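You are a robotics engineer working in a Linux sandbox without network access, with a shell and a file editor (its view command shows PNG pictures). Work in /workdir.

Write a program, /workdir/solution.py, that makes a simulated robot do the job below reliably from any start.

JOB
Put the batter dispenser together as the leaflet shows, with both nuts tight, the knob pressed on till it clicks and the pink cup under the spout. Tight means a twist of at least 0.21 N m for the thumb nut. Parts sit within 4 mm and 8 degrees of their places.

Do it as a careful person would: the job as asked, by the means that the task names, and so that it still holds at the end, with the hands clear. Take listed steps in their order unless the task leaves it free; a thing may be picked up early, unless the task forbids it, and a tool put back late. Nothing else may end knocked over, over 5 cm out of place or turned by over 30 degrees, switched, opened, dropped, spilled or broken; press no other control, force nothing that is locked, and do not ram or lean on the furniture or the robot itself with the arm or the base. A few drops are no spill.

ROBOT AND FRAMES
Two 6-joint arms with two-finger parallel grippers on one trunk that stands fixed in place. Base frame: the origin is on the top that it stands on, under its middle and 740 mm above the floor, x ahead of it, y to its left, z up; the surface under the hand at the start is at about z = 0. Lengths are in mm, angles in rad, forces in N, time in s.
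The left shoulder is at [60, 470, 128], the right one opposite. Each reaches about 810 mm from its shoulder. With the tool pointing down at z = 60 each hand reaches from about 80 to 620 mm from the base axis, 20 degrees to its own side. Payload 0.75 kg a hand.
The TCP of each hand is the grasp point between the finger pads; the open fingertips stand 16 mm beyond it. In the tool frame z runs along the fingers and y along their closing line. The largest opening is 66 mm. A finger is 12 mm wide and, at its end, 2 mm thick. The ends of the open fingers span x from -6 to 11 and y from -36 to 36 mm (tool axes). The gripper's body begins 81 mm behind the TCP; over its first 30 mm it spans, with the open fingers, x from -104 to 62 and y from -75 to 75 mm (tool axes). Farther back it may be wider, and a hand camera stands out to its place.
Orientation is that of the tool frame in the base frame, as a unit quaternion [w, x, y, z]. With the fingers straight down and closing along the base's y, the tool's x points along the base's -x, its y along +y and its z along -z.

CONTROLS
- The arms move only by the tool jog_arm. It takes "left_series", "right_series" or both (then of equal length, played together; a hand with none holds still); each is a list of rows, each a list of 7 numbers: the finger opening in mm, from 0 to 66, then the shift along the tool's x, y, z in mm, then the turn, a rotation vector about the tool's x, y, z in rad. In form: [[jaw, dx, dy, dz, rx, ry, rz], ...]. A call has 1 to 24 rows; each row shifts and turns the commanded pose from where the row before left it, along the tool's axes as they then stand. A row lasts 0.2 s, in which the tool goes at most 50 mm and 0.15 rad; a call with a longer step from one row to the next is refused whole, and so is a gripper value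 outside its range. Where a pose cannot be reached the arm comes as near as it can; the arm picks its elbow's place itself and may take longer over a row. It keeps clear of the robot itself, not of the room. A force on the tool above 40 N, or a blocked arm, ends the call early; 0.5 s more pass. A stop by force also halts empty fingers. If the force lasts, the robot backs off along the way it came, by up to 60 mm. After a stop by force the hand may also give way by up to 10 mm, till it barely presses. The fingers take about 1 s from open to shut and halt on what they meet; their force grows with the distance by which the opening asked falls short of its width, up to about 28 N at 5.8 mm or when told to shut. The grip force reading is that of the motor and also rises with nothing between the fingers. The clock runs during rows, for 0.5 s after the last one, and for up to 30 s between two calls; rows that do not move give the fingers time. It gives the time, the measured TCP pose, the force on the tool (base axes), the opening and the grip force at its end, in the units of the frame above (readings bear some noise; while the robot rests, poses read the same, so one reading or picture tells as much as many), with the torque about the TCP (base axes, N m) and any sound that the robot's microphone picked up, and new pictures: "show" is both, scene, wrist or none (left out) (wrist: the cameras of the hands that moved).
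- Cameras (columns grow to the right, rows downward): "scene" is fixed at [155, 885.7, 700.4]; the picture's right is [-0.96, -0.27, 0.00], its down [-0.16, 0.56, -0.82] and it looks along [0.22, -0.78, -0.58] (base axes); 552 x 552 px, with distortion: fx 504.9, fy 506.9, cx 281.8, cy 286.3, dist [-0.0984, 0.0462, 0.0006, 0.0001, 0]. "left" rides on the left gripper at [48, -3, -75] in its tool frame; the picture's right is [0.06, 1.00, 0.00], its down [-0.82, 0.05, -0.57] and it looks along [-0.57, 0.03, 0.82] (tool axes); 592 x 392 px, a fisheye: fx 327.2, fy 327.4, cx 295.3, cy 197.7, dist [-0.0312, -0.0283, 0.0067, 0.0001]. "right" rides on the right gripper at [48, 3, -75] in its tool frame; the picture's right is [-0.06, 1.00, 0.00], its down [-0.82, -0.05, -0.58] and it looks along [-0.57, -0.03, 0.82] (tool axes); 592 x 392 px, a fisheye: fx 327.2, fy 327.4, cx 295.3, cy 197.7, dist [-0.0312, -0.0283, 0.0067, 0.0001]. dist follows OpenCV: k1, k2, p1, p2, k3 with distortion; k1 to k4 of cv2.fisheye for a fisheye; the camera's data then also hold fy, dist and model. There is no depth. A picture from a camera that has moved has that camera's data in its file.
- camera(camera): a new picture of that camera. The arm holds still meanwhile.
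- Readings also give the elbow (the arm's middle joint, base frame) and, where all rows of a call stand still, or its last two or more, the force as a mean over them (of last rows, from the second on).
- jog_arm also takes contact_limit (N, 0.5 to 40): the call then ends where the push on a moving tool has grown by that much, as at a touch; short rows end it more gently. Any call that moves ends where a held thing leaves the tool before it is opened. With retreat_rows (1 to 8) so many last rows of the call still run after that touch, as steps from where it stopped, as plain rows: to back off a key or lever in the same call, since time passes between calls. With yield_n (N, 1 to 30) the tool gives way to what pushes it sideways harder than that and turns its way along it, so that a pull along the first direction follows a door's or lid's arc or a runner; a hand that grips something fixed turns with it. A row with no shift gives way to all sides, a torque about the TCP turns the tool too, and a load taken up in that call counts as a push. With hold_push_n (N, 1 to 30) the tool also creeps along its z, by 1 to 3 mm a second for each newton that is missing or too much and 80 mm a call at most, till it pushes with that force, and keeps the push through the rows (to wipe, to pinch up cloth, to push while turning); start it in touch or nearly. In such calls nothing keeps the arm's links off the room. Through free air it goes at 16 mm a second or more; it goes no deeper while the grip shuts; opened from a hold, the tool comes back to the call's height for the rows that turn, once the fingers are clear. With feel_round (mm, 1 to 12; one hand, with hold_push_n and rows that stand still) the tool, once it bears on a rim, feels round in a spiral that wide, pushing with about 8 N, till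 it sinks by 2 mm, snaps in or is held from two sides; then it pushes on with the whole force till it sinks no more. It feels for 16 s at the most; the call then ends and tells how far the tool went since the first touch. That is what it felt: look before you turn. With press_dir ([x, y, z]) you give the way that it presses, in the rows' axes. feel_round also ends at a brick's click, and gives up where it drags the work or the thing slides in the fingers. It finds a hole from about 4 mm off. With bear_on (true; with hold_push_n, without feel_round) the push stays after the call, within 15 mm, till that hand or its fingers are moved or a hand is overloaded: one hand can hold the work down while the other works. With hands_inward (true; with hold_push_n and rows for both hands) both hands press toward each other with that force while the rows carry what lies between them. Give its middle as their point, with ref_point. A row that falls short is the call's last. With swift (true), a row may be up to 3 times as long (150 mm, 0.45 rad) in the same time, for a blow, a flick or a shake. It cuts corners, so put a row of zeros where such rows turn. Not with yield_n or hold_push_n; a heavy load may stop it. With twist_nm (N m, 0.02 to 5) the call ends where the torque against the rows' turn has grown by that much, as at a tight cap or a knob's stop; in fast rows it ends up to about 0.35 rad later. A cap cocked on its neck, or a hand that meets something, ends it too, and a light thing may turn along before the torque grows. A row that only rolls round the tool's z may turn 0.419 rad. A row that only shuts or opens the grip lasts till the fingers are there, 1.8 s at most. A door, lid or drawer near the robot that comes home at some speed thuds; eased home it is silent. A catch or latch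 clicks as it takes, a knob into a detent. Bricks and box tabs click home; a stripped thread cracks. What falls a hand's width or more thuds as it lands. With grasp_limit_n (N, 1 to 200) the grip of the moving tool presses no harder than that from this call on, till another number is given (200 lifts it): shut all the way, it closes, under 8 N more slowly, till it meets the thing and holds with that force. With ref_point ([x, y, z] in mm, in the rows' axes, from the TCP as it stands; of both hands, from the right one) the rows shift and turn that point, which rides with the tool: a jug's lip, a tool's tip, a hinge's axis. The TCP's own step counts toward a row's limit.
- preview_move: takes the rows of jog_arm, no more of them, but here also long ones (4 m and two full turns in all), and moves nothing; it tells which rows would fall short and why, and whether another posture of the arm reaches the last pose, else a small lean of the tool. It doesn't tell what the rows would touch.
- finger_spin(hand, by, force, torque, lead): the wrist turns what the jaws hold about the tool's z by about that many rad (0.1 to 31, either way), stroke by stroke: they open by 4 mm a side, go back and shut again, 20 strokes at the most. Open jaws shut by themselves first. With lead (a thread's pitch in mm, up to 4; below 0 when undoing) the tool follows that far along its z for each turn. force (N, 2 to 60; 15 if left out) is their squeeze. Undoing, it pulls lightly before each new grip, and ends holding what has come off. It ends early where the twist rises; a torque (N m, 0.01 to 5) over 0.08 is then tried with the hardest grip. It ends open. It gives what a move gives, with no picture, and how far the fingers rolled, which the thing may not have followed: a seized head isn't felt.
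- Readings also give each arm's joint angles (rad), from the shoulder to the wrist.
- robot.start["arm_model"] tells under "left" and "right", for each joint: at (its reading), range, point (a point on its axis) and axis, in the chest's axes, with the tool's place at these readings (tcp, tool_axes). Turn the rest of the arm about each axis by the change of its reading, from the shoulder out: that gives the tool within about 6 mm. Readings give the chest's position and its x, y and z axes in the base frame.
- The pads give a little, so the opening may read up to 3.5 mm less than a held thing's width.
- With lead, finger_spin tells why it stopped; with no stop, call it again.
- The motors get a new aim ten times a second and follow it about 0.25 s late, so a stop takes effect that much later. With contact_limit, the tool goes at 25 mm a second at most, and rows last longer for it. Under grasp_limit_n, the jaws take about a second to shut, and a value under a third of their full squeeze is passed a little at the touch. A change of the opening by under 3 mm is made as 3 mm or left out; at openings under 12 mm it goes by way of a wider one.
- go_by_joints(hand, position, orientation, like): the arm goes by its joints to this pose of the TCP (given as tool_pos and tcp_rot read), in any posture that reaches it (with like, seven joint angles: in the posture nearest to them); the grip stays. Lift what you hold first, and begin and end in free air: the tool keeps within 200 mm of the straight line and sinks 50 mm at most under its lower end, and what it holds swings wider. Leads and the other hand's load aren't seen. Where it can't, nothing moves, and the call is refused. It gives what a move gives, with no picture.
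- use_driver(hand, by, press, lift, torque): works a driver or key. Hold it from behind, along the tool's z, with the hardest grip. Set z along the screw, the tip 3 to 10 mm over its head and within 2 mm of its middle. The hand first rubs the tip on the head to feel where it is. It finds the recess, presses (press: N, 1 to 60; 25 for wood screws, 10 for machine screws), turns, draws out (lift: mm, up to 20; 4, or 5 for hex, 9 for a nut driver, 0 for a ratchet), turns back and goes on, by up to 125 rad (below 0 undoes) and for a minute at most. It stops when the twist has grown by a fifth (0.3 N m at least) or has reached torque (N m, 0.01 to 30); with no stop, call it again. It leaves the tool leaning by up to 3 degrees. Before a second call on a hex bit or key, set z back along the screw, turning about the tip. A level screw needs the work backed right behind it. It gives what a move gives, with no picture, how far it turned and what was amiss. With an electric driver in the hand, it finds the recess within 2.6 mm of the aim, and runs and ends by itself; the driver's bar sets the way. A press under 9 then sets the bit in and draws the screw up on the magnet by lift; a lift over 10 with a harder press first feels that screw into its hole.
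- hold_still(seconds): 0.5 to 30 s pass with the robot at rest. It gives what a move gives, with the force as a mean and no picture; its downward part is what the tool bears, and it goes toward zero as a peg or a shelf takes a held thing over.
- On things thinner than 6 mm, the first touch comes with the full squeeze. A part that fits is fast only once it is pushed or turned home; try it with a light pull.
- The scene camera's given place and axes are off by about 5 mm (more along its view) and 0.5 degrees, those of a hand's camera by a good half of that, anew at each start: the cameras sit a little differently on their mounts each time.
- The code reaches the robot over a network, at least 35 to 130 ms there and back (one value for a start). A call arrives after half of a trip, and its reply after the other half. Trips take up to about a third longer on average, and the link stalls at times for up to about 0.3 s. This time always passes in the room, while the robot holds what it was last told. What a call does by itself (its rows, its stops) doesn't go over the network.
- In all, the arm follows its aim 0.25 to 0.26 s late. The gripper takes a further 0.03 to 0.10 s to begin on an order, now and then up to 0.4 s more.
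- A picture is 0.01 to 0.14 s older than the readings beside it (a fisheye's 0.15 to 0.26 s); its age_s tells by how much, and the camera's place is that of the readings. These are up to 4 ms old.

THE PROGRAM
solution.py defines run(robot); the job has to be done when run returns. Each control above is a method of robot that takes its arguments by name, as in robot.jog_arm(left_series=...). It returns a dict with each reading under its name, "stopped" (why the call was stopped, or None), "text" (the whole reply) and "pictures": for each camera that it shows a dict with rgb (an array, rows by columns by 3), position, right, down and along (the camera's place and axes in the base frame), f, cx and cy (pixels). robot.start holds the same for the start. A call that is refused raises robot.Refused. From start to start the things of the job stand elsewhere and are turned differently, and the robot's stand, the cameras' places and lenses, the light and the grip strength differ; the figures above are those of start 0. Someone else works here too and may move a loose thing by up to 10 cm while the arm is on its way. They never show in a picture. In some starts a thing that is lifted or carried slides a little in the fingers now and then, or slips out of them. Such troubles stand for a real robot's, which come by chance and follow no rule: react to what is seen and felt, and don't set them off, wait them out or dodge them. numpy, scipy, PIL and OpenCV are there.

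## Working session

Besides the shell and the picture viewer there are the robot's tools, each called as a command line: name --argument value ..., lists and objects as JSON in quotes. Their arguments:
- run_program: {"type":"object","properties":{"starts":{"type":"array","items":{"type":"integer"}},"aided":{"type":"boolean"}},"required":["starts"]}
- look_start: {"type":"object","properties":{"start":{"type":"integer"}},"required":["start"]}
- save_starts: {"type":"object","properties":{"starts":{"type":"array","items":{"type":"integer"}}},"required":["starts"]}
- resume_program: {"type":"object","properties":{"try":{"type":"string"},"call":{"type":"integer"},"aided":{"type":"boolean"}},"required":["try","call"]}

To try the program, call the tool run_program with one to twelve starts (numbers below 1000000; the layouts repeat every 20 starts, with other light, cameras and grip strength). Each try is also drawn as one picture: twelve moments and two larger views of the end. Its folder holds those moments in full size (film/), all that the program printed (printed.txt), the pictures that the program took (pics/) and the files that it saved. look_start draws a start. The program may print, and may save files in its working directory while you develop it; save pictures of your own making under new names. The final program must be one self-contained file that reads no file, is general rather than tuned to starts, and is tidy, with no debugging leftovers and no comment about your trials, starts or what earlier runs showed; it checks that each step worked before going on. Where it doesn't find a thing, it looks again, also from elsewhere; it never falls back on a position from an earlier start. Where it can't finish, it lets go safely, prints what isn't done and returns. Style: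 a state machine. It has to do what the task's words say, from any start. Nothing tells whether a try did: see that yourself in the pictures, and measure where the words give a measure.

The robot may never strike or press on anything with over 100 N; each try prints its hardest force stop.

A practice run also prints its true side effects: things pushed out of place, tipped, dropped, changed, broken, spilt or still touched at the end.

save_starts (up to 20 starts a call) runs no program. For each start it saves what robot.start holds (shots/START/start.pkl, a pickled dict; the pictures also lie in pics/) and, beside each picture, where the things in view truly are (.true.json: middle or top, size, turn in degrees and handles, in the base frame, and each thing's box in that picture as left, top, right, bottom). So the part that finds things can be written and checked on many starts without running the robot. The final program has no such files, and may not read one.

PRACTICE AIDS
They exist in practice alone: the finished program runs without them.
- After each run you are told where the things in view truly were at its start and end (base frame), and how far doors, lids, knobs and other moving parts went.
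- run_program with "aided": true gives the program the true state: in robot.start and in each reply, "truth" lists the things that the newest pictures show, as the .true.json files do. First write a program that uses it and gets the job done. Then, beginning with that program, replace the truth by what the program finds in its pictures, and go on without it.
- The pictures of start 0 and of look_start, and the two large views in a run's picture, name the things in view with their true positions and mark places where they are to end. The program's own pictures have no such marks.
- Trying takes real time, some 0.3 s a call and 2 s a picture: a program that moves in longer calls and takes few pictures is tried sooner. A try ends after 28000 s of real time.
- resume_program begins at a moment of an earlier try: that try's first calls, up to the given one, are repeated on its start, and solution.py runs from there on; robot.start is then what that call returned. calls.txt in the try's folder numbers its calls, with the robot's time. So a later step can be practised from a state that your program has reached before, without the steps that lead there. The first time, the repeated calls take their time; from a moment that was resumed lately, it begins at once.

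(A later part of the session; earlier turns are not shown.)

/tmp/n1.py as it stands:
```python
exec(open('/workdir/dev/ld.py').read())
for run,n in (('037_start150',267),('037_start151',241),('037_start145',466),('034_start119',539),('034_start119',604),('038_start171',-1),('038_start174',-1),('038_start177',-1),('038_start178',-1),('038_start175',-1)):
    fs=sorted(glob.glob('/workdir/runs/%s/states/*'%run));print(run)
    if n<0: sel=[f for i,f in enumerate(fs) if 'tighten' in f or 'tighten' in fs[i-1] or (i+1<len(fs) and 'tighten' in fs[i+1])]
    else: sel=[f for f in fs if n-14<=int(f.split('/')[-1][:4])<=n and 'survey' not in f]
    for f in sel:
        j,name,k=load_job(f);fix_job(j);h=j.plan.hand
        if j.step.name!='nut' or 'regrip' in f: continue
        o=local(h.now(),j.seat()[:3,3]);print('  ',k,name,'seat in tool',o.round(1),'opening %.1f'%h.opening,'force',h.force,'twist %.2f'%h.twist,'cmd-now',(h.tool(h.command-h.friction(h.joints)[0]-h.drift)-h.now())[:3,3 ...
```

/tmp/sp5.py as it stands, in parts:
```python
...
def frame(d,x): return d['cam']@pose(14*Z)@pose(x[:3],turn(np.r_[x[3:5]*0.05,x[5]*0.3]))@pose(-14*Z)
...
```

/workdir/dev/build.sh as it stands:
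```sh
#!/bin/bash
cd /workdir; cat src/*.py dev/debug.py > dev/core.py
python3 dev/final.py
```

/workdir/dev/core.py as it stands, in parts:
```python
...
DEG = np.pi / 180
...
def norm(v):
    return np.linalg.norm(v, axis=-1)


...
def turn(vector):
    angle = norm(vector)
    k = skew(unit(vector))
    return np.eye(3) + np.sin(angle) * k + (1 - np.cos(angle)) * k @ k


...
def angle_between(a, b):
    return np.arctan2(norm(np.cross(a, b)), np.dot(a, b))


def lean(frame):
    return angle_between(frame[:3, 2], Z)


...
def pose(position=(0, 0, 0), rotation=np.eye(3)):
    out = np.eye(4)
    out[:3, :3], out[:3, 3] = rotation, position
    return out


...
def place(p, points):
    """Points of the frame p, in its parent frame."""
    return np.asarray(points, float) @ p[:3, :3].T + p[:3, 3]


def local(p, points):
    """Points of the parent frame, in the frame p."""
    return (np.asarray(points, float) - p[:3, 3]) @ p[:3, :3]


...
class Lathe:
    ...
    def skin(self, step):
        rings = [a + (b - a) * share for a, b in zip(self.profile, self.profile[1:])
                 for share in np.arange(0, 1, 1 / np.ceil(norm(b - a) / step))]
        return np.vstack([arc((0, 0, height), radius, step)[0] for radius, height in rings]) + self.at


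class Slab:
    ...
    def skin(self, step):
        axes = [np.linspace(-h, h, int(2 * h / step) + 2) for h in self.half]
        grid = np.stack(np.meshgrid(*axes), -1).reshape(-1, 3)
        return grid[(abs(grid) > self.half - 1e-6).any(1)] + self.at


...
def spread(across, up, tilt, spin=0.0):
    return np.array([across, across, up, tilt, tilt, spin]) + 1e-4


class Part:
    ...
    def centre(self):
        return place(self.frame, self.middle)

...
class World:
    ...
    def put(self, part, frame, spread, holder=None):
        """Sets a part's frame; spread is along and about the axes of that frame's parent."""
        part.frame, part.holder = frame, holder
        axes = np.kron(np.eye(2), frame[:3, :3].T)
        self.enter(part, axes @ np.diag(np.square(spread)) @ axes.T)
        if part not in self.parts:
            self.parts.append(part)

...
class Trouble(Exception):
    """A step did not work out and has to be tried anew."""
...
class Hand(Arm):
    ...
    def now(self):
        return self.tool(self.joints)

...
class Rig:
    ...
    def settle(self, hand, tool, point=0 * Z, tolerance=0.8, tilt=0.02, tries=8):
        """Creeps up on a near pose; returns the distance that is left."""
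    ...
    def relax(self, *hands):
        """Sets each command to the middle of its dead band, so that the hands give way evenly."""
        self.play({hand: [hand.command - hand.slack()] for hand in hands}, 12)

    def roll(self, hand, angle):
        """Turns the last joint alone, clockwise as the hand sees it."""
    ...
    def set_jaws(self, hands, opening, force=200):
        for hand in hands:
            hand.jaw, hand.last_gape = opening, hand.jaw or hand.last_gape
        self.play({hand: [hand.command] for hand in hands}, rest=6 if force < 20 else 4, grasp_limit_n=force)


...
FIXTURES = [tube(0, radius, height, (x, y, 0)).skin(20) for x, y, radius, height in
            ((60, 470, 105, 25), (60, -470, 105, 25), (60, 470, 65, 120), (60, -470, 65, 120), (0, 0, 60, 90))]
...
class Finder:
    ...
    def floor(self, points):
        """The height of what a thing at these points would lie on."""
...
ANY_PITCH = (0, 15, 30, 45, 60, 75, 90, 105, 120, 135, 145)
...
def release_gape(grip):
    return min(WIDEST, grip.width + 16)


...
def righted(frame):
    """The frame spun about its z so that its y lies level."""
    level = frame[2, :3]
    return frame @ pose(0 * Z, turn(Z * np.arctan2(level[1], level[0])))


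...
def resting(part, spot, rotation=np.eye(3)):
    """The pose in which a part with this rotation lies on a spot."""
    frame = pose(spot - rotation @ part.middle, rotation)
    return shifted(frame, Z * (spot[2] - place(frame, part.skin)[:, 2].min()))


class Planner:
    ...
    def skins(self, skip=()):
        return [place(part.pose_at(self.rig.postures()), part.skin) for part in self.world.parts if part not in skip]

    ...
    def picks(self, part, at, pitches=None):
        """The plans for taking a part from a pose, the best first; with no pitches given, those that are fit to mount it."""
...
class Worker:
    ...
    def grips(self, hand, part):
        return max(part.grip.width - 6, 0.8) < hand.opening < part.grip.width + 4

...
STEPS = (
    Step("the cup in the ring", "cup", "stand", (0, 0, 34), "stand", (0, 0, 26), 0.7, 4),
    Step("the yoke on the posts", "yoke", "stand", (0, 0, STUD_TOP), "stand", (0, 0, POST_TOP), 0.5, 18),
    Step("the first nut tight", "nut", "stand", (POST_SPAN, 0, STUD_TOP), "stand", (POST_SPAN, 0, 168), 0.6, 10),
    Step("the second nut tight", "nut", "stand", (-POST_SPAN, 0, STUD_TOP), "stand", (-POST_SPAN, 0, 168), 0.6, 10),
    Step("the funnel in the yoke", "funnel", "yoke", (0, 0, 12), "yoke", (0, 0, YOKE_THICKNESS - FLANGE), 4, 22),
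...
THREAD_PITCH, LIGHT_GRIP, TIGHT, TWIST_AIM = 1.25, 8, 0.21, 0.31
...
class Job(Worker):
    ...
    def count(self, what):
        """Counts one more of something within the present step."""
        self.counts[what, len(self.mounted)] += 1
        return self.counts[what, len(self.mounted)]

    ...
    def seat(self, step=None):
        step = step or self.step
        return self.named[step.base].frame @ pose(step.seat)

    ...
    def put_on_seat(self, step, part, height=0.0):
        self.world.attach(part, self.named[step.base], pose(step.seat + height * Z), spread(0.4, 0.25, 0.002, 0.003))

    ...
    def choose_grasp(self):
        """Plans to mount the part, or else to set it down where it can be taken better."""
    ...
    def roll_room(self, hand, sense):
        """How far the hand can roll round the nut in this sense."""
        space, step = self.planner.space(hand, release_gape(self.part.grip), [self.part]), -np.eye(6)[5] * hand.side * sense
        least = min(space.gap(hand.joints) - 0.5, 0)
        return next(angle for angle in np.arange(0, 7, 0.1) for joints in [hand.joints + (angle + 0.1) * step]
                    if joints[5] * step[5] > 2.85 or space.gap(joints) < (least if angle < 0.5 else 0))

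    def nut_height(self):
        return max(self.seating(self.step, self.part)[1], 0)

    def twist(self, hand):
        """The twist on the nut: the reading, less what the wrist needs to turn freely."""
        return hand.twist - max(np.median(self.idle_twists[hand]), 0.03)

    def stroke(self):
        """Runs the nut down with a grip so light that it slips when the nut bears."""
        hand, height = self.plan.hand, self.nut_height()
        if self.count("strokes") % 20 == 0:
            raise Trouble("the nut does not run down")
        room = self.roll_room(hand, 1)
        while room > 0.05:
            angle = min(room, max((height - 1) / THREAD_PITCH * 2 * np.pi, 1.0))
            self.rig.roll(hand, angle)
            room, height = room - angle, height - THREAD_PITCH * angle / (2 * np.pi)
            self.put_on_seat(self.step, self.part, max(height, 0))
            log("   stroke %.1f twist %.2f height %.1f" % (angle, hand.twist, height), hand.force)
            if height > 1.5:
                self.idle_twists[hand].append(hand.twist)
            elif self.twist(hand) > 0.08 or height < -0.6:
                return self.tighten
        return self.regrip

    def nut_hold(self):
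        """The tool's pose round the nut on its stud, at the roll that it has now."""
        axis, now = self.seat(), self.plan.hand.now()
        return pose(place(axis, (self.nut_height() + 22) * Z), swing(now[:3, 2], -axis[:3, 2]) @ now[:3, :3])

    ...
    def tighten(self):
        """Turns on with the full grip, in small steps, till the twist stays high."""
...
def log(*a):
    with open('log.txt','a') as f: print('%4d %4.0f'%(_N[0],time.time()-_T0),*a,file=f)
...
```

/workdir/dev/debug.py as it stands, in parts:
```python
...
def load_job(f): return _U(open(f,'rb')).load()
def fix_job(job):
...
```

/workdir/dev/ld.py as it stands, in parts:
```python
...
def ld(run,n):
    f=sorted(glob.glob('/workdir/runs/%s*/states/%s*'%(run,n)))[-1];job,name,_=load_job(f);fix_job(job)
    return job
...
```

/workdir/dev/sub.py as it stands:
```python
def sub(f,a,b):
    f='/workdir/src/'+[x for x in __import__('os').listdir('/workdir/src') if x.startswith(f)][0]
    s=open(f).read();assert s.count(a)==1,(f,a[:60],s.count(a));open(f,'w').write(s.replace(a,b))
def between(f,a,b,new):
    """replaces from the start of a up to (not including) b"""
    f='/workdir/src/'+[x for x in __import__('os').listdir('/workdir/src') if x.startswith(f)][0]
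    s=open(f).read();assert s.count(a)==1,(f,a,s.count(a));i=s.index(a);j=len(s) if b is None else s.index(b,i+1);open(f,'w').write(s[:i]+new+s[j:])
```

```bash
cd /workdir; OMP_NUM_THREADS=1 timeout 500 python3 /tmp/n1.py 2>&1 | tail -80
```

```text
037_start150
   256 stroke seat in tool [ 0.4 -0.2 21.7] opening 31.5 force [ 1.5 -2.2  0.5] twist 0.03 cmd-now [ 0.1 -0.2 -0.2]
   260 tighten seat in tool [-3.6 -1.  21.8] opening 30.3 force [1.6 1.8 0.4] twist 0.07 cmd-now [-3.1 -1.9 -0.4]
   267 recover seat in tool [-3.4  0.5 24. ] opening 0.0 force [ 0.5 -0.6  1.3] twist 0.00 cmd-now [ 0.1  0.1 -8.3]
037_start151
   237 stroke seat in tool [-0.5 -0.4 23.3] opening 31.5 force [-2.   2.  -2.3] twist -0.02 cmd-now [ 0.2  0.2 -1.2]
   241 recover seat in tool [-17.6  -7.7  22.9] opening 22.3 force [-0.5  2.9 -3.5] twist -0.02 cmd-now [  0.2  -0.3 -11.6]
037_start145
   466 recover seat in tool [-7.6  1.4 24.3] opening 0.0 force [0.7 1.6 1.5] twist 0.01 cmd-now [ -0.    0.1 -10. ]
034_start119
   537 stroke seat in tool [-1.5  0.1 24.3] opening 30.5 force [ 1.  -1.2  2.7] twist -0.02 cmd-now [ 0.4  1.4 -1.2]
   539 recover seat in tool [-6.9  5.1 27.4] opening 15.5 force [-0.4 -1.   0.8] twist 0.00 cmd-now [  0.5  -0.4 -12.7]
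034_start119
   602 stroke seat in tool [-0.5  0.1 21.9] opening 30.9 force [-1.5  1.5 -0.1] twist -0.01 cmd-now [-0.4  0.5 -0.7]
   604 recover seat in tool [-4.3  1.8 22.8] opening 16.0 force [ 0.  -0.4  0.7] twist 0.05 cmd-now [  0.5  -0.4 -13.1]
038_start171
   252 stroke seat in tool [-0.3 -0.5 23.2] opening 31.5 force [ 0.5 -2.   2.3] twist 0.03 cmd-now [ 0.3  0.3 -0.4]
   256 tighten seat in tool [ 1.3 -0.5 24.1] opening 31.2 force [-0.1 -2.3  0.5] twist 0.10 cmd-now [ 0.4  1.2 -1.2]
   264 release seat in tool [ 1.3 -0.5 24. ] opening 29.9 force [ 0.4 -2.6  1.2] twist 0.42 cmd-now [ 0.7  1.  -1.1]
   434 stroke seat in tool [-0.7 -0.2 21.4] opening 31.5 force [0.5 2.  0.4] twist -0.00 cmd-now [-0.3 -0.4 -0. ]
   436 tighten seat in tool [-1.   0.2 21. ] opening 30.4 force [-0.7 -2.7 -0.2] twist 0.14 cmd-now [-0.2  0.7  0.3]
   448 release seat in tool [-1.   0.  21.3] opening 30.2 force [-1.2 -3.5 -2.1] twist 0.41 cmd-now [0.3 0.7 0.1]
038_start174
   233 stroke seat in tool [-0.5 -0.1 22.6] opening 30.5 force [-1.3  1.  -0.2] twist 0.04 cmd-now [0.4 0.6 0.5]
   239 tighten seat in tool [-0.6 -0.1 22.2] opening 30.5 force [-1.5 -0.4  0.7] twist 0.05 cmd-now [-0.   0.6  0.9]
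   248 stroke seat in tool [-0.6  0.  21.9] opening 31.4 force [-0.9  0.8  0.4] twist -0.05 cmd-now [ 0.3  0.7 -0.3]
   251 tighten seat in tool [ 1.1 -0.1 22.4] opening 30.5 force [-1.1 -1.  -0.4] twist 0.15 cmd-now [-0.   1.1 -0.7]
   258 release seat in tool [ 1.1 -0.  22.4] opening 30.0 force [-0.6 -2.4  0.5] twist 0.42 cmd-now [ 0.3  1.3 -0.7]
   409 stroke seat in tool [-0.4 -0.4 21.7] opening 31.4 force [1.5 2.9 3.2] twist -0.02 cmd-now [-0.6  0.4  0.3]
   411 tighten seat in tool [-2.6  0.2 21.8] opening 31.4 force [-0.8 -4.4  1.2] twist 0.21 cmd-now [-0.8  2.6  0.1]
   418 release seat in tool [-2.6  0.4 21.9] opening 30.8 force [ 0.6 -1.3  4. ] twist 0.42 cmd-now [-0.4  2.7  0. ]
038_start177
   318 stroke seat in tool [ 0.8 -0.  23.4] opening 31.4 force [ 3.1 -4.8  5.3] twist -0.03 cmd-now [-0.4 -0.7 -0.3]
   323 tighten seat in tool [-0.8  0.1 23.7] opening 30.6 force [ 1.  -1.1 -0.3] twist 0.15 cmd-now [-1.1  0.2 -0.5]
   332 stroke seat in tool [ 0.7 -0.  23.9] opening 31.5 force [ 1.4 -0.3  0.1] twist 0.01 cmd-now [-0.  -0.8 -1.3]
   336 tighten seat in tool [-3.2  0.  24.2] opening 31.1 force [ 0.6  2.4 -0.9] twist 0.11 cmd-now [-2.5 -2.1 -1.5]
   351 release seat in tool [-9.5  2.2 24.5] opening 25.9 force [ 5.  -2.4 -0.2] twist 0.50 cmd-now [-9.  -3.1 -2. ]
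   488 stroke seat in tool [ 0.9 -0.7 20.5] opening 30.8 force [0.1 0.9 1. ] twist 0.03 cmd-now [0.5 0.6 1.1]
   493 tighten seat in tool [ 2.   0.2 20.4] opening 30.7 force [ 0.7 -1.6  0.5] twist 0.14 cmd-now [-0.1  1.6  1.1]
   510 stroke seat in tool [-0.2 -0.5 22.4] opening 31.5 force [-1.5 -1.  -0.3] twist 0.04 cmd-now [-0.2 -0.  -0.1]
   512 tighten seat in tool [-6.5  4.8 22.5] opening 29.4 force [-1.1 -5.6  0.4] twist 0.15 cmd-now [-3.6  6.3 -0.4]
   515 release seat in tool [-6.1  4.8 22.5] opening 29.0 force [-1.  -6.   2.8] twist 0.39 cmd-now [-3.3  6.2 -0.4]
038_start178
   250 stroke seat in tool [-0.5  0.1 21.1] opening 30.4 force [-1.1  2.  -0.7] twist -0.01 cmd-now [ 0.3  0.4 -0.2]
   252 tighten seat in tool [-1.4  0.3 20.6] opening 31.1 force [-2.3  1.3 -0.9] twist 0.19 cmd-now [ 1.6 -0.3  0.3]
   258 release seat in tool [-1.3  0.2 20.7] opening 30.4 force [-2.3  3.   0.4] twist 0.41 cmd-now [ 1.4 -0.5  0.2]
   413 stroke seat in tool [ 0.9 -0.1 20.9] opening 31.5 force [1.3 2.1 0.3] twist 0.04 cmd-now [0.4 0.2 1. ]
   417 tighten seat in tool [-1.6  0.3 21.3] opening 31.5 force [2.1 2.6 1.2] twist 0.17 cmd-now [ 1.4 -0.5  0.6]
   427 release seat in tool [-2.9  0.6 21.5] opening 30.1 force [3.2 6.1 3.7] twist 0.37 cmd-now [ 2.3 -1.7  0.5]
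038_start175
   246 stroke seat in tool [ 0.2  0.1 22.4] opening 31.4 force [ 0.3 -3.9  2.6] twist -0.01 cmd-now [ 0.3  0.2 -0.1]
   248 tighten seat in tool [ 1.  -0.3 22.2] opening 30.7 force [ 0.7 -3.4 -0.3] twist 0.19 cmd-now [-0.7  0.6  0. ]
   256 release seat in tool [ 0.8 -0.2 22.3] opening 30.4 force [ 0.4 -6.3 -0.6] twist 0.46 cmd-now [-0.3  0.7 -0. ]
   416 stroke seat in tool [ 0.6  0.7 23.5] opening 31.4 force [-0.4 -0.4  0.9] twist 0.01 cmd-now [ 0.8 -0.1 -0.4]
   419 tighten seat in tool [-0.7 -0.4 24. ] opening 31.0 force [-0.2 -0.9  0.5] twist 0.18 cmd-now [ 0.6  0.4 -0.9]
   426 release seat in tool [-0.9 -0.5 23.9] opening 30.4 force [3.8 3.4 2.9] twist 0.41 cmd-now [ 0.9  0.2 -0.8]
```

```bash
cd /workdir; cat dev/sub.py; cat > /tmp/e1.py <<'E'
exec(open('/workdir/dev/sub.py').read())
between('90','    def stroke(self):','    def nut_hold(self):','''    def stroke(self):
        """Runs the nut down with a grip so light that it slips when the nut bears; then the twist rises, or the hand rolls aside."""
        hand, height = self.plan.hand, self.nut_height()
        room = self.roll_room(hand, 1)
        while room > 0.05 and not self.nut_bears:
            angle, before = min(room, max((height - 2) / THREAD_PITCH * 2 * np.pi, 0.7 if height > 1 else 0.35)), hand.now()
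            self.rig.roll(hand, angle)
            room, height = room - angle, height - THREAD_PITCH * angle / (2 * np.pi)
            self.put_on_seat(self.step, self.part, max(height, 0))
            log("   stroke %.2f twist %.2f height %.1f" % (angle, hand.twist, height), hand.force, (hand.now() - before)[:3, 3], local(hand.now(), self.seat()[:3, 3]), hand.opening)
            if height > 1.5:
                self.idle_twists[hand].append(hand.twist)
            else:
                self.nut_bears = self.twist(hand) > 0.08 or norm((hand.now() - before)[:2, 3]) > 2 or height < -0.6
        return self.regrip

''')
E
sed -n 1,40p dev/sub.py >/dev/null
```

```text
def sub(f,a,b):
    f='/workdir/src/'+[x for x in __import__('os').listdir('/workdir/src') if x.startswith(f)][0]
    s=open(f).read();assert s.count(a)==1,(f,a[:60],s.count(a));open(f,'w').write(s.replace(a,b))
def between(f,a,b,new):
    """replaces from the start of a up to (not including) b"""
    f='/workdir/src/'+[x for x in __import__('os').listdir('/workdir/src') if x.startswith(f)][0]
    s=open(f).read();assert s.count(a)==1,(f,a,s.count(a));i=s.index(a);j=len(s) if b is None else s.index(b,i+1);open(f,'w').write(s[:i]+new+s[j:])
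```

```bash
cd /workdir; cat /tmp/ly2.py; cat dev/ld.py; cat runs/040_start195/printed.txt; cat src/75_space.py
```

```text
exec(open('/workdir/dev/ld.py').read())
import time
core.log=lambda *a:None
j=ld('037_start154','0599_choose_grasp');p=j.part;rng=np.random.default_rng(int(sys.argv[1]))
pts=np.vstack(j.planner.skins([p,j.board])+FIXTURES+[place(j.board.frame,s.skin(8)) for s in j.board.solids[1:]]);T=cKDTree(pts[:,:2])
n=0
while n<14:
    s=np.r_[rng.uniform(130,560),rng.uniform(-330,330),0]
    if T.query(s[:2])[0]<25: continue
    n+=1;s[2]=j.finder.floor(s);h=rng.uniform(0,360);t=time.time()
    j.world.put(p,righted(resting(p,s,turn(Z*h*DEG)@turn(Y*np.pi/2))),spread(1,1,.01));j.counts.clear()
    try: j.choose_grasp();r='%s pitch %.0f %s'%(j.plan.hand.name,angle_between(j.plan.hold[:3,2],-Z)/DEG,'direct' if j.rest is None else 'relay lean %.0f'%(lean(j.rest)/DEG))
    except Trouble: r='NONE'
    print(s.round(),round(h),r,'%.0fs'%(time.time()-t),flush=True)
import sys,glob,os,pickle
sys.path.insert(0,'/workdir/dev');os.chdir('/tmp')
import core
from core import *
core.log=lambda *a:print(*a)
def ld(run,n):
    f=sorted(glob.glob('/workdir/runs/%s*/states/%s*'%(run,n)))[-1];job,name,_=load_job(f);fix_job(job)
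    return job
def big(j,v,parts,c,s=5,H=270):
    im=cv2.resize((255*(v.rgb[...,::-1]/255.)**0.55).astype(np.uint8),None,fx=s,fy=s,interpolation=cv2.INTER_CUBIC)
    for q in parts:
        P,uv,n=j.world.visible(v,q)
        if len(P):
            r,g=v.edges(uv,n,1);ok=(abs(r)<0.9)&(g>3)
            for u,o in zip((uv+.5)*s-.5,ok): cv2.circle(im,tuple(int(x) for x in np.round(u*16)),20,(0,255,0) if o else (0,0,255),-1,cv2.LINE_AA,4)
    x,y=(np.clip(v.project(c),0,[591,391])*s).astype(int);pad=cv2.copyMakeBorder(im,H,H,H,H,0)
    return pad[y:y+2*H,x:x+2*H][::-1,::-1]
import json
def pic_views(rig,folder,a=1,b=1e9,opening=66.):
    out=[]
    for f in sorted(glob.glob(folder+'/pics/*.json'),key=lambda f:int(os.path.basename(f).split('_')[0])):
        n,h=os.path.basename(f)[:-5].split('_');n=int(n)
        if h=='scene' or not a<=n<=b: continue
        p=json.load(open(f));p['rgb']=cv2.imread(f[:-5]+'.png')[...,::-1].copy();hand=getattr(rig,h)
        tool=camera_pose(p)@inverse(hand.nominal_mount)
        q=min(hand.postures(tool,False) ,key=discomfort)
        q=hand.read_posture(q,tool[:3,3],tool[:3,:3],(0.05,0.0001))
        v=View(p,hand,{hand:q,rig.other(hand):rig.other(hand).home},{h:opening for h in rig.hands});v.n=n;out.append(v)
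    return out
Trouble in put_by: a move was stopped: stopped in row 5 (left hand): the held thing left the tool; the commanded pose is now the measured one
Trouble in pick: the nut has slipped
Trouble in next_step: the nut is not in sight
Trouble in pick: the nut is not where it was
Trouble in pick: the nut has slipped
Trouble in choose_grasp: there is no way to take the nut
Trouble in choose_grasp: there is no way to take the nut
Trouble in choose_grasp: there is no way to take the nut
Trouble in choose_grasp: there is no way to take the nut
Trouble in choose_grasp: there is no way to take the nut
Trouble in choose_grasp: there is no way to take the nut
Not done: the second nut tight, the funnel in the yoke, the rod in the funnel, the spring over the rod, the lid on the funnel, the knob pressed on
# ------------------------------------------------------------------------- free space

ROOMY, TALLEST, CEILING = 50.0, 215.0, 680.0
FIXTURES = [tube(0, radius, height, (x, y, 0)).skin(20) for x, y, radius, height in
            ((60, 470, 105, 25), (60, -470, 105, 25), (60, 470, 65, 120), (60, -470, 65, 120), (0, 0, 60, 90))]
FIXTURES.append(place(pose(70 * Z, turn(-0.33 * Y)), tube(0, 45, 700, 0 * Z).skin(25)))
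BOX_EDGES = HAND_BODY[2].skin(20)


def ground(board, points, edge=0.0):
    """Height to keep above: the board, the bare table, or the clutter and the wall beyond it."""
    if board.frame is None:
        return np.where(abs(points[:, 1]) < 420, TALLEST, 90.0) * (points[:, 0] > 130)
    x, y, _ = local(board.frame, points).T
    on_board = (abs(x) < BOARD_HALF[0] + edge) & (abs(y) < BOARD_HALF[1] + edge)
    return np.where(x > 380, CEILING, np.where(y < -420, 90.0, BOARD_TOP * on_board))


def discomfort(joints):
    """Grows toward the joints' limits and the postures in which the arm moves badly."""
    ends = np.minimum(joints - JOINT_RANGE[:, 0], JOINT_RANGE[:, 1] - joints)
    near = np.r_[0.35 - ends, 0.75 - joints[2], joints[2] - 2.2, 0.6 - abs(joints[4])].clip(0)
    return 0.3 * abs(joints[3]) + 0.12 * abs(joints[5]) + 8 * near @ near


class Space:
    """What one arm, with its load, has to keep clear of."""

    def __init__(self, hand, board, obstacles, opening, load=None):
        self.hand, self.board, self.fingers = hand, board, finger_hulls(round(opening))
        points = np.vstack(FIXTURES + obstacles)
        self.points = points[points[:, 2] > ground(board, points, -2) + 1.5]
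        sparse = self.points[::5]
        self.sparse = sparse[norm(sparse[:, :2] - hand.shoulder()[:2]) > 110]
        self.corners = np.vstack([hull.corners for hull in self.fingers + HAND_BODY])
        self.spare = np.where(self.corners[:, 2] < -60, 5.0, 0.0)
        self.load = None if load is None else cKDTree(load)
        if load is not None:
            self.corners = np.vstack([self.corners, load[::7]])
            self.spare = np.pad(self.spare, (0, len(load[::7])))
        self.low, self.high = self.corners.min(0) - ROOMY, self.corners.max(0) + ROOMY

    def gap(self, joints):
        """The least clearance in this posture, up to ROOMY."""
        frames = self.hand.links(joints)
        shoulder, elbow, wrist = [frame[:3, 3] for frame in frames[1:4]]
        corners, box = place(frames[6], self.corners), place(frames[6], BOX_EDGES)
        gaps = [ROOMY, (corners[:, 2] - ground(self.board, corners) - self.spare).min(), CEILING - max(corners[:, 2].max(), elbow[2]),
                4 * (norm((wrist - shoulder)[:2]) - 138), 5 * (segment_gap(box, elbow, wrist).min() - 28),
                segment_gap(corners, shoulder, elbow).min() - LINK_RADII[0],
                segment_gap(self.sparse, shoulder, elbow).min() - LINK_RADII[0],
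                segment_gap(self.sparse, elbow, wrist).min() - LINK_RADII[1]]
        near = local(frames[6], self.points)
        near = near[((near > self.low) & (near < self.high)).all(1)]
        if len(near) and min(gaps) > 0:
            gaps += [hull.gap(near).min() for hull in self.fingers] + [hull.gap(near).min() - 5 for hull in HAND_BODY]
            if self.load is not None:
                gaps.append(self.load.query(near, distance_upper_bound=ROOMY)[0].min() - 2)
        return min(gaps)

    def along(self, tools, margins):
        """Postures through the tool poses that keep their margins, or None."""
        path, like = [], None
        for tool in tools:
            options = self.hand.postures(tool, margin=0.08)
            joints = min(options, key=discomfort if like is None else functools.partial(travel, like), default=None)
            if joints is None or joints[2] < 0.35 or abs(joints[4]) < 0.25 or (path and abs(joints - like).max() > 0.6):
                return None
            path, like = path + [joints], joints
        return path if all(self.gap(joints) > margin for joints, margin in zip(path, np.broadcast_to(margins, len(path)))) else None

    def route(self, start, goal):
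        """Waypoints to the goal, if need be by way of the home posture; or None."""
        route, home = self.search(start, goal, 24, 0.08) or self.search(start, goal, 14, 0.03), self.hand.home
        if route is None and min(travel(start, home), travel(goal, home)) > 40 and self.gap(home) > 14:
            legs = self.route(start, home), self.route(home, goal)
            route = legs[0] + legs[1] if all(legs) else None
        return route

    def search(self, start, goal, margin, widening):
        """Waypoints that keep the margin, which shrinks only toward ends that lie nearer to things; or None."""
        ends = [(joints, self.gap(joints) - 1.5) for joints in (start, goal)]

        def spare(joints):
            return self.gap(joints) - min(margin, *(gap + widening * travel(joints, end) for end, gap in ends))

        def passable(a, b):
            share, length = 0.0, travel(a, b) + 1e-6
            while share < 1:
                room = spare(a + (b - a) * share)
                if room < 0:
                    return False
                share += max(room, 9) / length
            return True

        if passable(start, goal):
            return [goal]
        dice, nodes = np.random.default_rng(0), [start, goal, self.hand.home]
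        for end, rise in itertools.product((start, goal), (40, 90, 160)):
            tool = self.hand.tool(end)
            ways = [Z, -tool[:3, 2]] + [unit(aside + Z / 2) for aside in (X, Y, -X, -Y) if rise < 100]
            ways = [self.hand.posture_near(shifted(tool, way * rise), end) for way in ways]
            nodes += [joints for joints in ways + [end - np.eye(6)[1] * rise / 400] if joints is not None]
        verdicts = {}
        for spread in (0.15, 0.3, 0.45):
            nodes += [start + (goal - start) * dice.random() + dice.normal([0, -spread, 0, 0, 0, 0], spread) for _ in range(24)]
            inside = [(joints > JOINT_RANGE[:, 0] + 0.1).all() and (joints < JOINT_RANGE[:, 1] - 0.1).all() for joints in nodes]
            usable = np.array([i < 2 or (inside[i] and spare(joints) >= 0) for i, joints in enumerate(nodes)])
            lengths = (travel(np.array(nodes)[:, None], np.array(nodes)) + 60) * np.outer(usable, usable)
            for _ in range(150):
                for edge in [edge for edge, good in verdicts.items() if not good]:
                    lengths[edge] = 0
                before, chain = shortest_path(lengths, indices=0, return_predecessors=True)[1], [1]
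                while chain[0] > 0:
                    chain.insert(0, before[chain[0]])
                if chain[0] < 0:
                    break
                for edge in zip(chain, chain[1:]):
                    if edge not in verdicts:
                        verdicts[edge] = passable(nodes[edge[0]], nodes[edge[1]])
                    if not verdicts[edge]:
                        break
                else:
                    return [nodes[i] for i in chain[1:]]
        return None
```

```bash
cd /workdir; cat >> /tmp/e1.py <<'E'
sub('90','''        part, hand, rig = self.part, self.plan.hand, self.rig
        rig.set_jaws([hand], release_gape(part.grip))
        if hand.now()[2, 3] < self.nut_hold()[2, 3] - 3:
''','''        part, hand, rig = self.part, self.plan.hand, self.rig
        if self.count("regrips") % 24 == 0:
            raise Trouble("the nut does not run down")
        rig.set_jaws([hand], release_gape(part.grip))
        if norm((hand.now() - self.nut_hold())[:3, 3]) > 3.5:
''')
sub('90','''        rig.settle(hand, self.nut_hold(), 10 * Z, 0.6)
        rig.relax(hand)
        rig.set_jaws([hand], 0, LIGHT_GRIP)
        if not self.grips(hand, part):
            raise Trouble("the fingers missed the nut")
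        return self.stroke
''','''        rig.settle(hand, self.nut_hold() @ pose(-PAD_MIDDLE * X * self.nut_bears), 10 * Z, 0.6)
        rig.relax(hand)
        rig.set_jaws([hand], 0, part.grip.force if self.nut_bears else LIGHT_GRIP)
        if not self.grips(hand, part):
            raise Trouble("the fingers missed the nut")
        return self.tighten if self.nut_bears else self.stroke
''')
between('90','    def tighten(self):','    # ---- the knob','''    def tighten(self):
        """Turns on with the full grip, in small steps, till the twist stays high; the grip is renewed once the fingers stray."""
        hand, twists, start = self.plan.hand, [0.1], self.plan.hand.now()
        room = self.roll_room(hand, 1)
        while room > 0.15 and len(twists) < 30 and norm((hand.now() - start)[:2, 3]) < 3.5:
            angle = 0.04 if twists[-1] > 0.08 else 0.12
            self.rig.roll(hand, angle)
            room -= angle
            twists.append(self.twist(hand))
            log("     twist %.2f" % twists[-1], hand.force, local(hand.now(), self.seat()[:3, 3]), hand.opening)
            if np.mean(twists[-3:]) > TWIST_AIM or np.mean(twists[-15:]) > 1.2 * TIGHT:
                log("   twists", np.round(100 * np.array(twists)))
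                return self.release
        log("   twists", np.round(100 * np.array(twists)))
        self.nut_bears = np.mean(twists[-3:]) > 0.08
        return self.regrip

''')
sub('90','THREAD_PITCH, LIGHT_GRIP, TIGHT, TWIST_AIM = 1.25, 8, 0.21, 0.31','THREAD_PITCH, LIGHT_GRIP, TIGHT, TWIST_AIM, PAD_MIDDLE = 1.25, 8, 0.21, 0.31, 2.0')
sub('90','''        self.idle_twists, self.clicks_before = {hand: [0.05] for hand in self.rig.hands}, 0''','''        self.idle_twists, self.nut_bears, self.clicks_before = {hand: [0.05] for hand in self.rig.hands}, False, 0''')
sub('90','''        self.eyes, at = [hand], hand.now() @ self.part.frame
''','''        self.eyes, self.nut_bears, at = [hand], False, hand.now() @ self.part.frame
''')
sub('90','''        self.eyes = [hand]
        return self.regrip
''','''        self.eyes, self.nut_bears = [hand], False
        return self.regrip
''')
E
python3 /tmp/e1.py; dev/build.sh; cat dev/debug.py; cat > /tmp/ly3.py <<'E'
exec(open('/workdir/dev/ld.py').read())
import time
core.log=lambda *a:None
run=sys.argv[2]
fs=[f for f in sorted(glob.glob('/workdir/runs/%s/states/*choose_grasp*'%run))]
for f in fs:
    j,_,_=load_job(f);fix_job(j)
    if j.step is STEPS[3] or j.step==STEPS[3]: break
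p=j.part;rng=np.random.default_rng(int(sys.argv[1]));print(f,p.name,j.stand.frame[:3,3].round(),j.board.frame[:3,3].round())
pts=np.vstack(j.planner.skins([p,j.board])+FIXTURES+[place(j.board.frame,s.skin(8)) for s in j.board.solids[1:]]);T=cKDTree(pts[:,:2])
n=0
while n<12:
    s=np.r_[rng.uniform(110,500),rng.uniform(-330,330),0]
    if T.query(s[:2])[0]<22: continue
    n+=1;s[2]=j.finder.floor(s);h=rng.uniform(0,360);t=time.time();tilt=rng.choice([90,38,180])
    j.world.put(p,righted(resting(p,s,turn(Z*h*DEG)@turn(Y*tilt*DEG))),spread(1,1,.01));j.counts.clear()
    try: j.choose_grasp();r='%s pitch %.0f %s'%(j.plan.hand.name,angle_between(j.plan.hold[:3,2],-Z)/DEG,'direct' if j.rest is None else 'relay lean %.0f'%(lean(j.rest)/DEG))
    except Trouble: r='NONE'
    print(s.round(),'room %.0f'%T.query(s[:2])[0],tilt,round(h),r,'%.0fs'%(time.time()-t),flush=True)
E
export OMP_NUM_THREADS=1; (timeout 560 python3 /tmp/ly3.py 1 038_start175 > /tmp/o1.txt 2>&1 &  timeout 560 python3 /tmp/ly3.py 2 038_start174 > /tmp/o2.txt 2>&1; wait); cat /tmp/o1.txt /tmp/o2.txt
```

```text
unused []
undefined set()
2482 lines; longest 151
import os,pickle,time
np.set_printoptions(precision=1,suppress=True,linewidth=200)
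_T0=time.time();_N=[0]
def log(*a):
    with open('log.txt','a') as f: print('%4d %4.0f'%(_N[0],time.time()-_T0),*a,file=f)
def describe(p): return '%s %s deg'%(p[:3,3],turn_of(p[:3,:3])/DEG)
_K=[0]
def debug_views(w,views,parts):
    ims=[]
    for v in views:
        p=parts[0];at=p.pose_at(v.joints);c=place(at,p.middle);s=float(np.clip(norm(v.eye-c)/327*400/(2.3*p.reach+25),0.8,3))
        im=cv2.resize((255*(v.rgb[...,::-1]/255.)**0.65).astype(np.uint8),None,fx=s,fy=s,interpolation=cv2.INTER_CUBIC)
        for q in parts:
            P,uv,n=w.world.visible(v,q)
            if len(P):
                r,g=v.edges(uv,n,1);ok=(abs(r)<0.9)&(g>3)
                for u,o in zip((uv+.5)*s-.5,ok): cv2.circle(im,tuple(int(x) for x in np.round(u*16)),14,(0,255,0) if o else (0,0,255),-1,cv2.LINE_AA,4)
        x,y=np.clip(v.project(c),0,[592,392])*s;pad=cv2.copyMakeBorder(im,200,200,200,200,0);o=pad[int(y):int(y)+400,int(x):int(x)+400]
        o=np.ascontiguousarray(o[::-1,::-1]);cv2.putText(o,'%d %s %s'%(_N[0],p.name,getattr(v.owner,'name','scene')),(4,16),0,0.55,(0,255,255),1);ims.append(o)
    os.makedirs('dbg',exist_ok=True)
    for o in ims[:4]: cv2.imwrite('dbg/%03d_%04d.jpg'%(_K[0],_N[0]),o);_K[0]+=1
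class Spy:
    """counts calls, keeps the newest truth, logs odd texts"""
    def __init__(s,robot): s.robot=robot;s.start=robot.start;s.Refused=robot.Refused;s.truth=robot.start.get('truth')
    def __getattr__(s,name):
        if name.startswith('__'): raise AttributeError(name)
        f=getattr(s.robot,name)
        def call(**kw):
            _N[0]+=1;r=s.last=f(**kw)
            if r.get('truth'): s.truth=r['truth']
            extra=[l for l in r['text'].split('\n') if not l.startswith(('time_s','left_','right_','chest','truth')) and l.strip() and 'joints allow' not in l]
            if name!='camera' and (extra or r.get('stopped')): log('  <%s>'%name,r.get('stopped'),' | '.join(extra)[:500])
            return r
        return call
def truth_line(w,*names):
    T=getattr(w.rig.robot,'truth',None) or []
    for t in T:
        if any(n in t['name'].split()[-1] for n in names): log('   TRUTH',t['name'],t.get('centre'),t.get('yaw'),t.get('tilt'),t.get('foot_top_z'))

_pic=Rig.picture
def _picture(s,hand):
    s.robot.last=None;v=_pic(s,hand)
    os.makedirs('views',exist_ok=True);r=s.robot.last;p=dict(r['pictures'][hand.name]);p['rgb']=cv2.imencode('.png',np.asarray(p['rgb']))[1]
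    pickle.dump(dict(picture=p,hand=hand.name,joints={h.name:q for h,q in v.joints.items()},openings={h.name:q for h,q in v.openings.items()},truth=r.get('truth')),open('views/%04d.pkl'%_N[0],'wb'))
    return v
Rig.picture=_picture
def load_views(rig,folder,first=0,last=1e9):
    import glob
    out=[];H={h.name:h for h in rig.hands}
    for f in sorted(glob.glob(folder+'/views/*.pkl')):
        if first<=int(f[-8:-4])<=last:
            d=pickle.load(open(f,'rb'));d['picture']['rgb']=cv2.imdecode(d['picture']['rgb'],1)
            out.append(View(d['picture'],H[d['hand']],{H[k]:q for k,q in d['joints'].items()},{H[k]:q for k,q in d['openings'].items()}));out[-1].truth=d['truth'];out[-1].n=int(f[-8:-4])
    return out
def dev_run(robot,stop_at=None,patch=None):
    """runs the state machine, saving the job before each state; /workdir/dev/resume.txt names a saved one"""
    spy=Spy(robot);f='/workdir/dev/resume.txt'
    if robot.start['time_s']>1:
        job,name,_N[0]=load_job(open(f).read().strip());job.rig.robot=spy;state=getattr(job,name)
        for p in job.stock+[job.board]:
            q=Part(p.name);p.grip,p.solids,p.skin=q.grip,q.solids,q.skin;p.held_solids=getattr(p,"held_solids",q.solids)
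        fix_job(job)
    else: job=Job(spy);state=job.survey
    os.makedirs('states',exist_ok=True)
    while state:
        job.rig.robot=None;pickle.dump((job,state.__name__,_N[0]),open('states/%04d_%s.pkl'%(_N[0],state.__name__),'wb'));job.rig.robot=spy
        log('STATE',state.__name__,job.step and job.step.label)
        if stop_at and stop_at(job,state.__name__): break
        state=job.advance(state) if hasattr(job,'advance') else state()
    return job
_move=Rig.move
TRACE=[False]
def _mv(s,paths,stride=35.0,free=True):
    b={h:(h.joints,h.command,h.slack()) for h in paths}
    _move(s,paths,stride,free)
    for h,p in paths.items():
        if TRACE[0] and travel(p[-1],b[h][0])<25:
            log('       want',(p[-1]-b[h][0])*1e3,'cmd',(h.command-b[h][1])*1e3,'got',(h.joints-b[h][0])*1e3,'slack',b[h][2]*1e3,'play',h.friction(h.joints)[1][:3]*1e3)
Rig.move=_mv
def dev_load(robot): return dev_run(robot,lambda j,s:True)

class _U(pickle.Unpickler):
    def find_class(s,m,n):
        if n=='Step': return _OldStep
        return super().find_class(m,n)
class _OldStep(tuple):
    def __new__(c,*a): return tuple.__new__(c,a)
def load_job(f): return _U(open(f,'rb')).load()
def fix_job(job):
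    new=lambda s:[t for t in STEPS if t.name==s[1] and np.sign(t.seat[0])==np.sign(s[5][0])][0]
    job.mounted={new(s):p for s,p in job.mounted.items()}
    if job.step: job.step=new(job.step)
    job.rig.clicks=getattr(job.rig,'clicks',0)
    for p in job.stock+[job.board]: p.held_solids=getattr(p,'held_solids',p.solids)
    for h in job.rig.hands: h.last_gape=getattr(h,'last_gape',47.)
    for k,v in dict(at_guide=False,origin=None,counts=collections.Counter(),stand_ready=True,clicks_before=0,idle_twists={h:[0.05] for h in job.rig.hands}).items():
        if not hasattr(job,k): setattr(job,k,v)
_play=Rig.play
def _pl(s,tracks,stride=35.0,rest=1,**o):
    b={h:(h.joints,h.command,h.drift.copy()) for h in tracks}
    try: _play(s,tracks,stride,rest,**o)
    finally:
        r=s.robot.last
        with open('trace.pkl','ab') as f:
            for h in tracks: pickle.dump(dict(n=_N[0],hand=h.name,q0=b[h][0],c0=b[h][1],drift=b[h][2],q=h.joints,c=h.command,stride=stride,rest=rest,f=r[h.name+'_wrist_force'],t=r[h.name+'_ft_torque'],
                load=next((p.name for p in s.world.parts if p.holder is h),None),text=r['text'] if _N[0]%40==0 else None,keys=list(r) if _N[0]%40==0 else None),f)
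Rig.play=_pl
/workdir/runs/038_start175/states/0263_choose_grasp.pkl nut [221. -13.  12.] [315. -27.  -0.]
[310. 297.  12.] room 50 180 52 left pitch 120 relay lean 90 69s
[433. -60.  12.] room 56 180 198 left pitch 135 relay lean 100 128s
[121. 167.   0.] room 86 180 194 left pitch 135 relay lean 100 104s
[ 417. -130.   12.] room 24 90 163 right pitch 75 relay lean 38 5s
[ 189. -157.   12.] room 56 90 270 right pitch 30 relay lean 0 3s
[299. 317.  12.] room 63 90 346 left pitch 60 relay lean 38 15s
[393.  27.  12.] room 56 180 100 left pitch 135 relay lean 100 120s
[488.  11.   0.] room 52 90 42 right pitch 105 relay lean 90 7s
[353. 183.  12.] room 47 180 221 left pitch 135 relay lean 100 104s
/workdir/runs/038_start174/states/0266_choose_grasp.pkl nut [280. -22.  12.] [316. -23.  -0.]
[ 428. -269.   12.] room 23 180 216 NONE 2s
[ 329. -231.   12.] room 36 180 156 right pitch 145 relay lean 90 11s
[371. -51.  12.] room 26 180 228 right pitch 145 relay lean 90 10s
[376. -72.  12.] room 31 180 67 NONE 3s
[458. 182.  12.] room 42 180 115 left pitch 145 relay lean 90 5s
[294. 128.  12.] room 35 180 39 left pitch 135 relay lean 90 6s
[ 151. -197.    0.] room 49 38 318 right pitch 0 direct 0s
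[441.  95.  12.] room 60 180 146 left pitch 135 relay lean 90 11s
[446. -41.  12.] room 59 38 321 right pitch 15 relay lean 0 1s
[ 380. -106.   12.] room 35 38 188 right pitch 45 relay lean 0 2s
[125. 133.   0.] room 99 90 164 left pitch 45 relay lean 0 1s
[436. -76.  12.] room 87 180 351 left pitch 135 relay lean 90 5s
```

```bash
cd /workdir; cat > /tmp/ly4.py <<'E'
exec(open('/workdir/dev/ld.py').read())
import time
core.log=lambda *a:None
j=ld('038_start175','0263_choose_grasp');p=j.part
for q in j.stock: print(q.name,None if q.frame is None else q.centre().round(),end='; ')
print()
for h in map(int,sys.argv[1].split(',')):
    s=np.array([194.,167,12]);t=time.time()
    j.world.put(p,righted(resting(p,s,turn(Z*h*DEG)@turn(Y*90*DEG))),spread(1,1,.01));j.counts.clear()
    pk=j.planner.picks(p,p.frame,ANY_PITCH)
    try: j.choose_grasp();r='%s pitch %.0f %s'%(j.plan.hand.name,angle_between(j.plan.hold[:3,2],-Z)/DEG,'direct' if j.rest is None else 'relay lean %.0f at %s'%(lean(j.rest)/DEG,j.rest[:3,3].round()))
    except Trouble: r='NONE'
    print(round(h),[(k.hand.name[0],round(angle_between(k.hold[:3,2],-Z)/DEG)) for k in pk],r,'%.0fs'%(time.time()-t),flush=True)
E
export OMP_NUM_THREADS=1; (timeout 560 python3 /tmp/ly4.py 0,30,60,90,120,150 > /tmp/o1.txt 2>&1 &  timeout 560 python3 /tmp/ly4.py 180,210,240,270,300,330 > /tmp/o2.txt 2>&1; wait); cat /tmp/o1.txt /tmp/o2.txt
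```

```text
stand [221. -13. 108.]; leaflet [637. 272.  93.]; lid [ 225. -344.   27.]; yoke [222. -13. 176.]; funnel [ 351. -389.   81.]; cup [221. -13.  53.]; knob [386.  98.  24.]; rod [ 414. -212.  106.]; nut [352. 169.  20.]; nut [157.  57. 189.]; spring [ 394. -110.   25.]; 
0 [('l', 45), ('l', 60), ('l', 75), ('l', 45), ('l', 60), ('l', 90), ('l', 75), ('l', 90), ('l', 105), ('l', 105), ('l', 120), ('l', 120), ('l', 135), ('l', 135), ('l', 145)] left pitch 45 relay lean 0 at [390.  -2.  12.] 3s
30 [('l', 60), ('l', 45), ('l', 75), ('l', 45), ('l', 60), ('l', 90), ('l', 75), ('l', 30), ('l', 90), ('l', 105), ('l', 105), ('l', 120), ('l', 120), ('l', 135)] left pitch 45 relay lean 0 at [390.  -2.  12.] 4s
60 [('l', 60), ('l', 45), ('l', 75), ('l', 60), ('l', 75), ('l', 45), ('l', 90), ('l', 90), ('l', 105), ('l', 105)] left pitch 45 relay lean 0 at [390.  -2.  12.] 4s
90 [('l', 75), ('l', 75), ('l', 90), ('l', 60), ('l', 60), ('l', 105), ('l', 45), ('l', 45), ('l', 30)] left pitch 45 relay lean 0 at [390.  -2.  12.] 4s
120 [('l', 75), ('l', 90), ('l', 75), ('l', 90), ('l', 60), ('l', 60), ('l', 105), ('l', 105), ('l', 45), ('l', 45)] left pitch 75 relay lean 38 at [368.  27.  16.] 24s
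150 [('l', 75), ('l', 75), ('l', 60), ('l', 90), ('l', 90), ('l', 60), ('l', 45), ('l', 45), ('l', 105), ('l', 30), ('l', 105), ('l', 120), ('l', 120)] left pitch 45 relay lean 0 at [390.  -2.  12.] 4s
stand [221. -13. 108.]; leaflet [637. 272.  93.]; lid [ 225. -344.   27.]; yoke [222. -13. 176.]; funnel [ 351. -389.   81.]; cup [221. -13.  53.]; knob [386.  98.  24.]; rod [ 414. -212.  106.]; nut [352. 169.  20.]; nut [157.  57. 189.]; spring [ 394. -110.   25.]; 
180 [('l', 45), ('l', 60), ('l', 30), ('l', 75), ('l', 45), ('l', 60), ('l', 75), ('l', 90), ('l', 90), ('l', 105), ('l', 105), ('l', 120), ('l', 120), ('l', 135), ('l', 135), ('l', 145)] left pitch 45 relay lean 0 at [390.  -2.  12.] 3s
210 [('l', 60), ('l', 75), ('l', 90), ('l', 60), ('l', 90), ('l', 75), ('l', 105), ('l', 105), ('l', 120), ('l', 120), ('l', 135), ('l', 135), ('l', 145)] left pitch 60 relay lean 38 at [368.  27.  16.] 24s
240 [('l', 75), ('l', 90), ('l', 90), ('l', 75), ('l', 105), ('l', 105), ('l', 120), ('l', 120), ('l', 135), ('l', 135)] left pitch 75 relay lean 38 at [368.  27.  16.] 16s
270 [('l', 90), ('l', 105), ('l', 105), ('l', 120), ('l', 120), ('l', 135), ('l', 135), ('l', 145)] left pitch 90 relay lean 90 at [390.  14.  27.] 57s
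300 [('l', 75), ('l', 90), ('l', 105), ('l', 90), ('l', 75), ('l', 105), ('l', 120), ('l', 120), ('l', 135), ('l', 135), ('l', 145)] left pitch 75 relay lean 38 at [368.  27.  16.] 15s
330 [('l', 60), ('l', 75), ('l', 90), ('l', 90), ('l', 105), ('l', 60), ('l', 75), ('l', 105), ('l', 120), ('l', 120), ('l', 135), ('l', 135), ('l', 145)] left pitch 60 relay lean 38 at [368.  27.  16.] 23s
```

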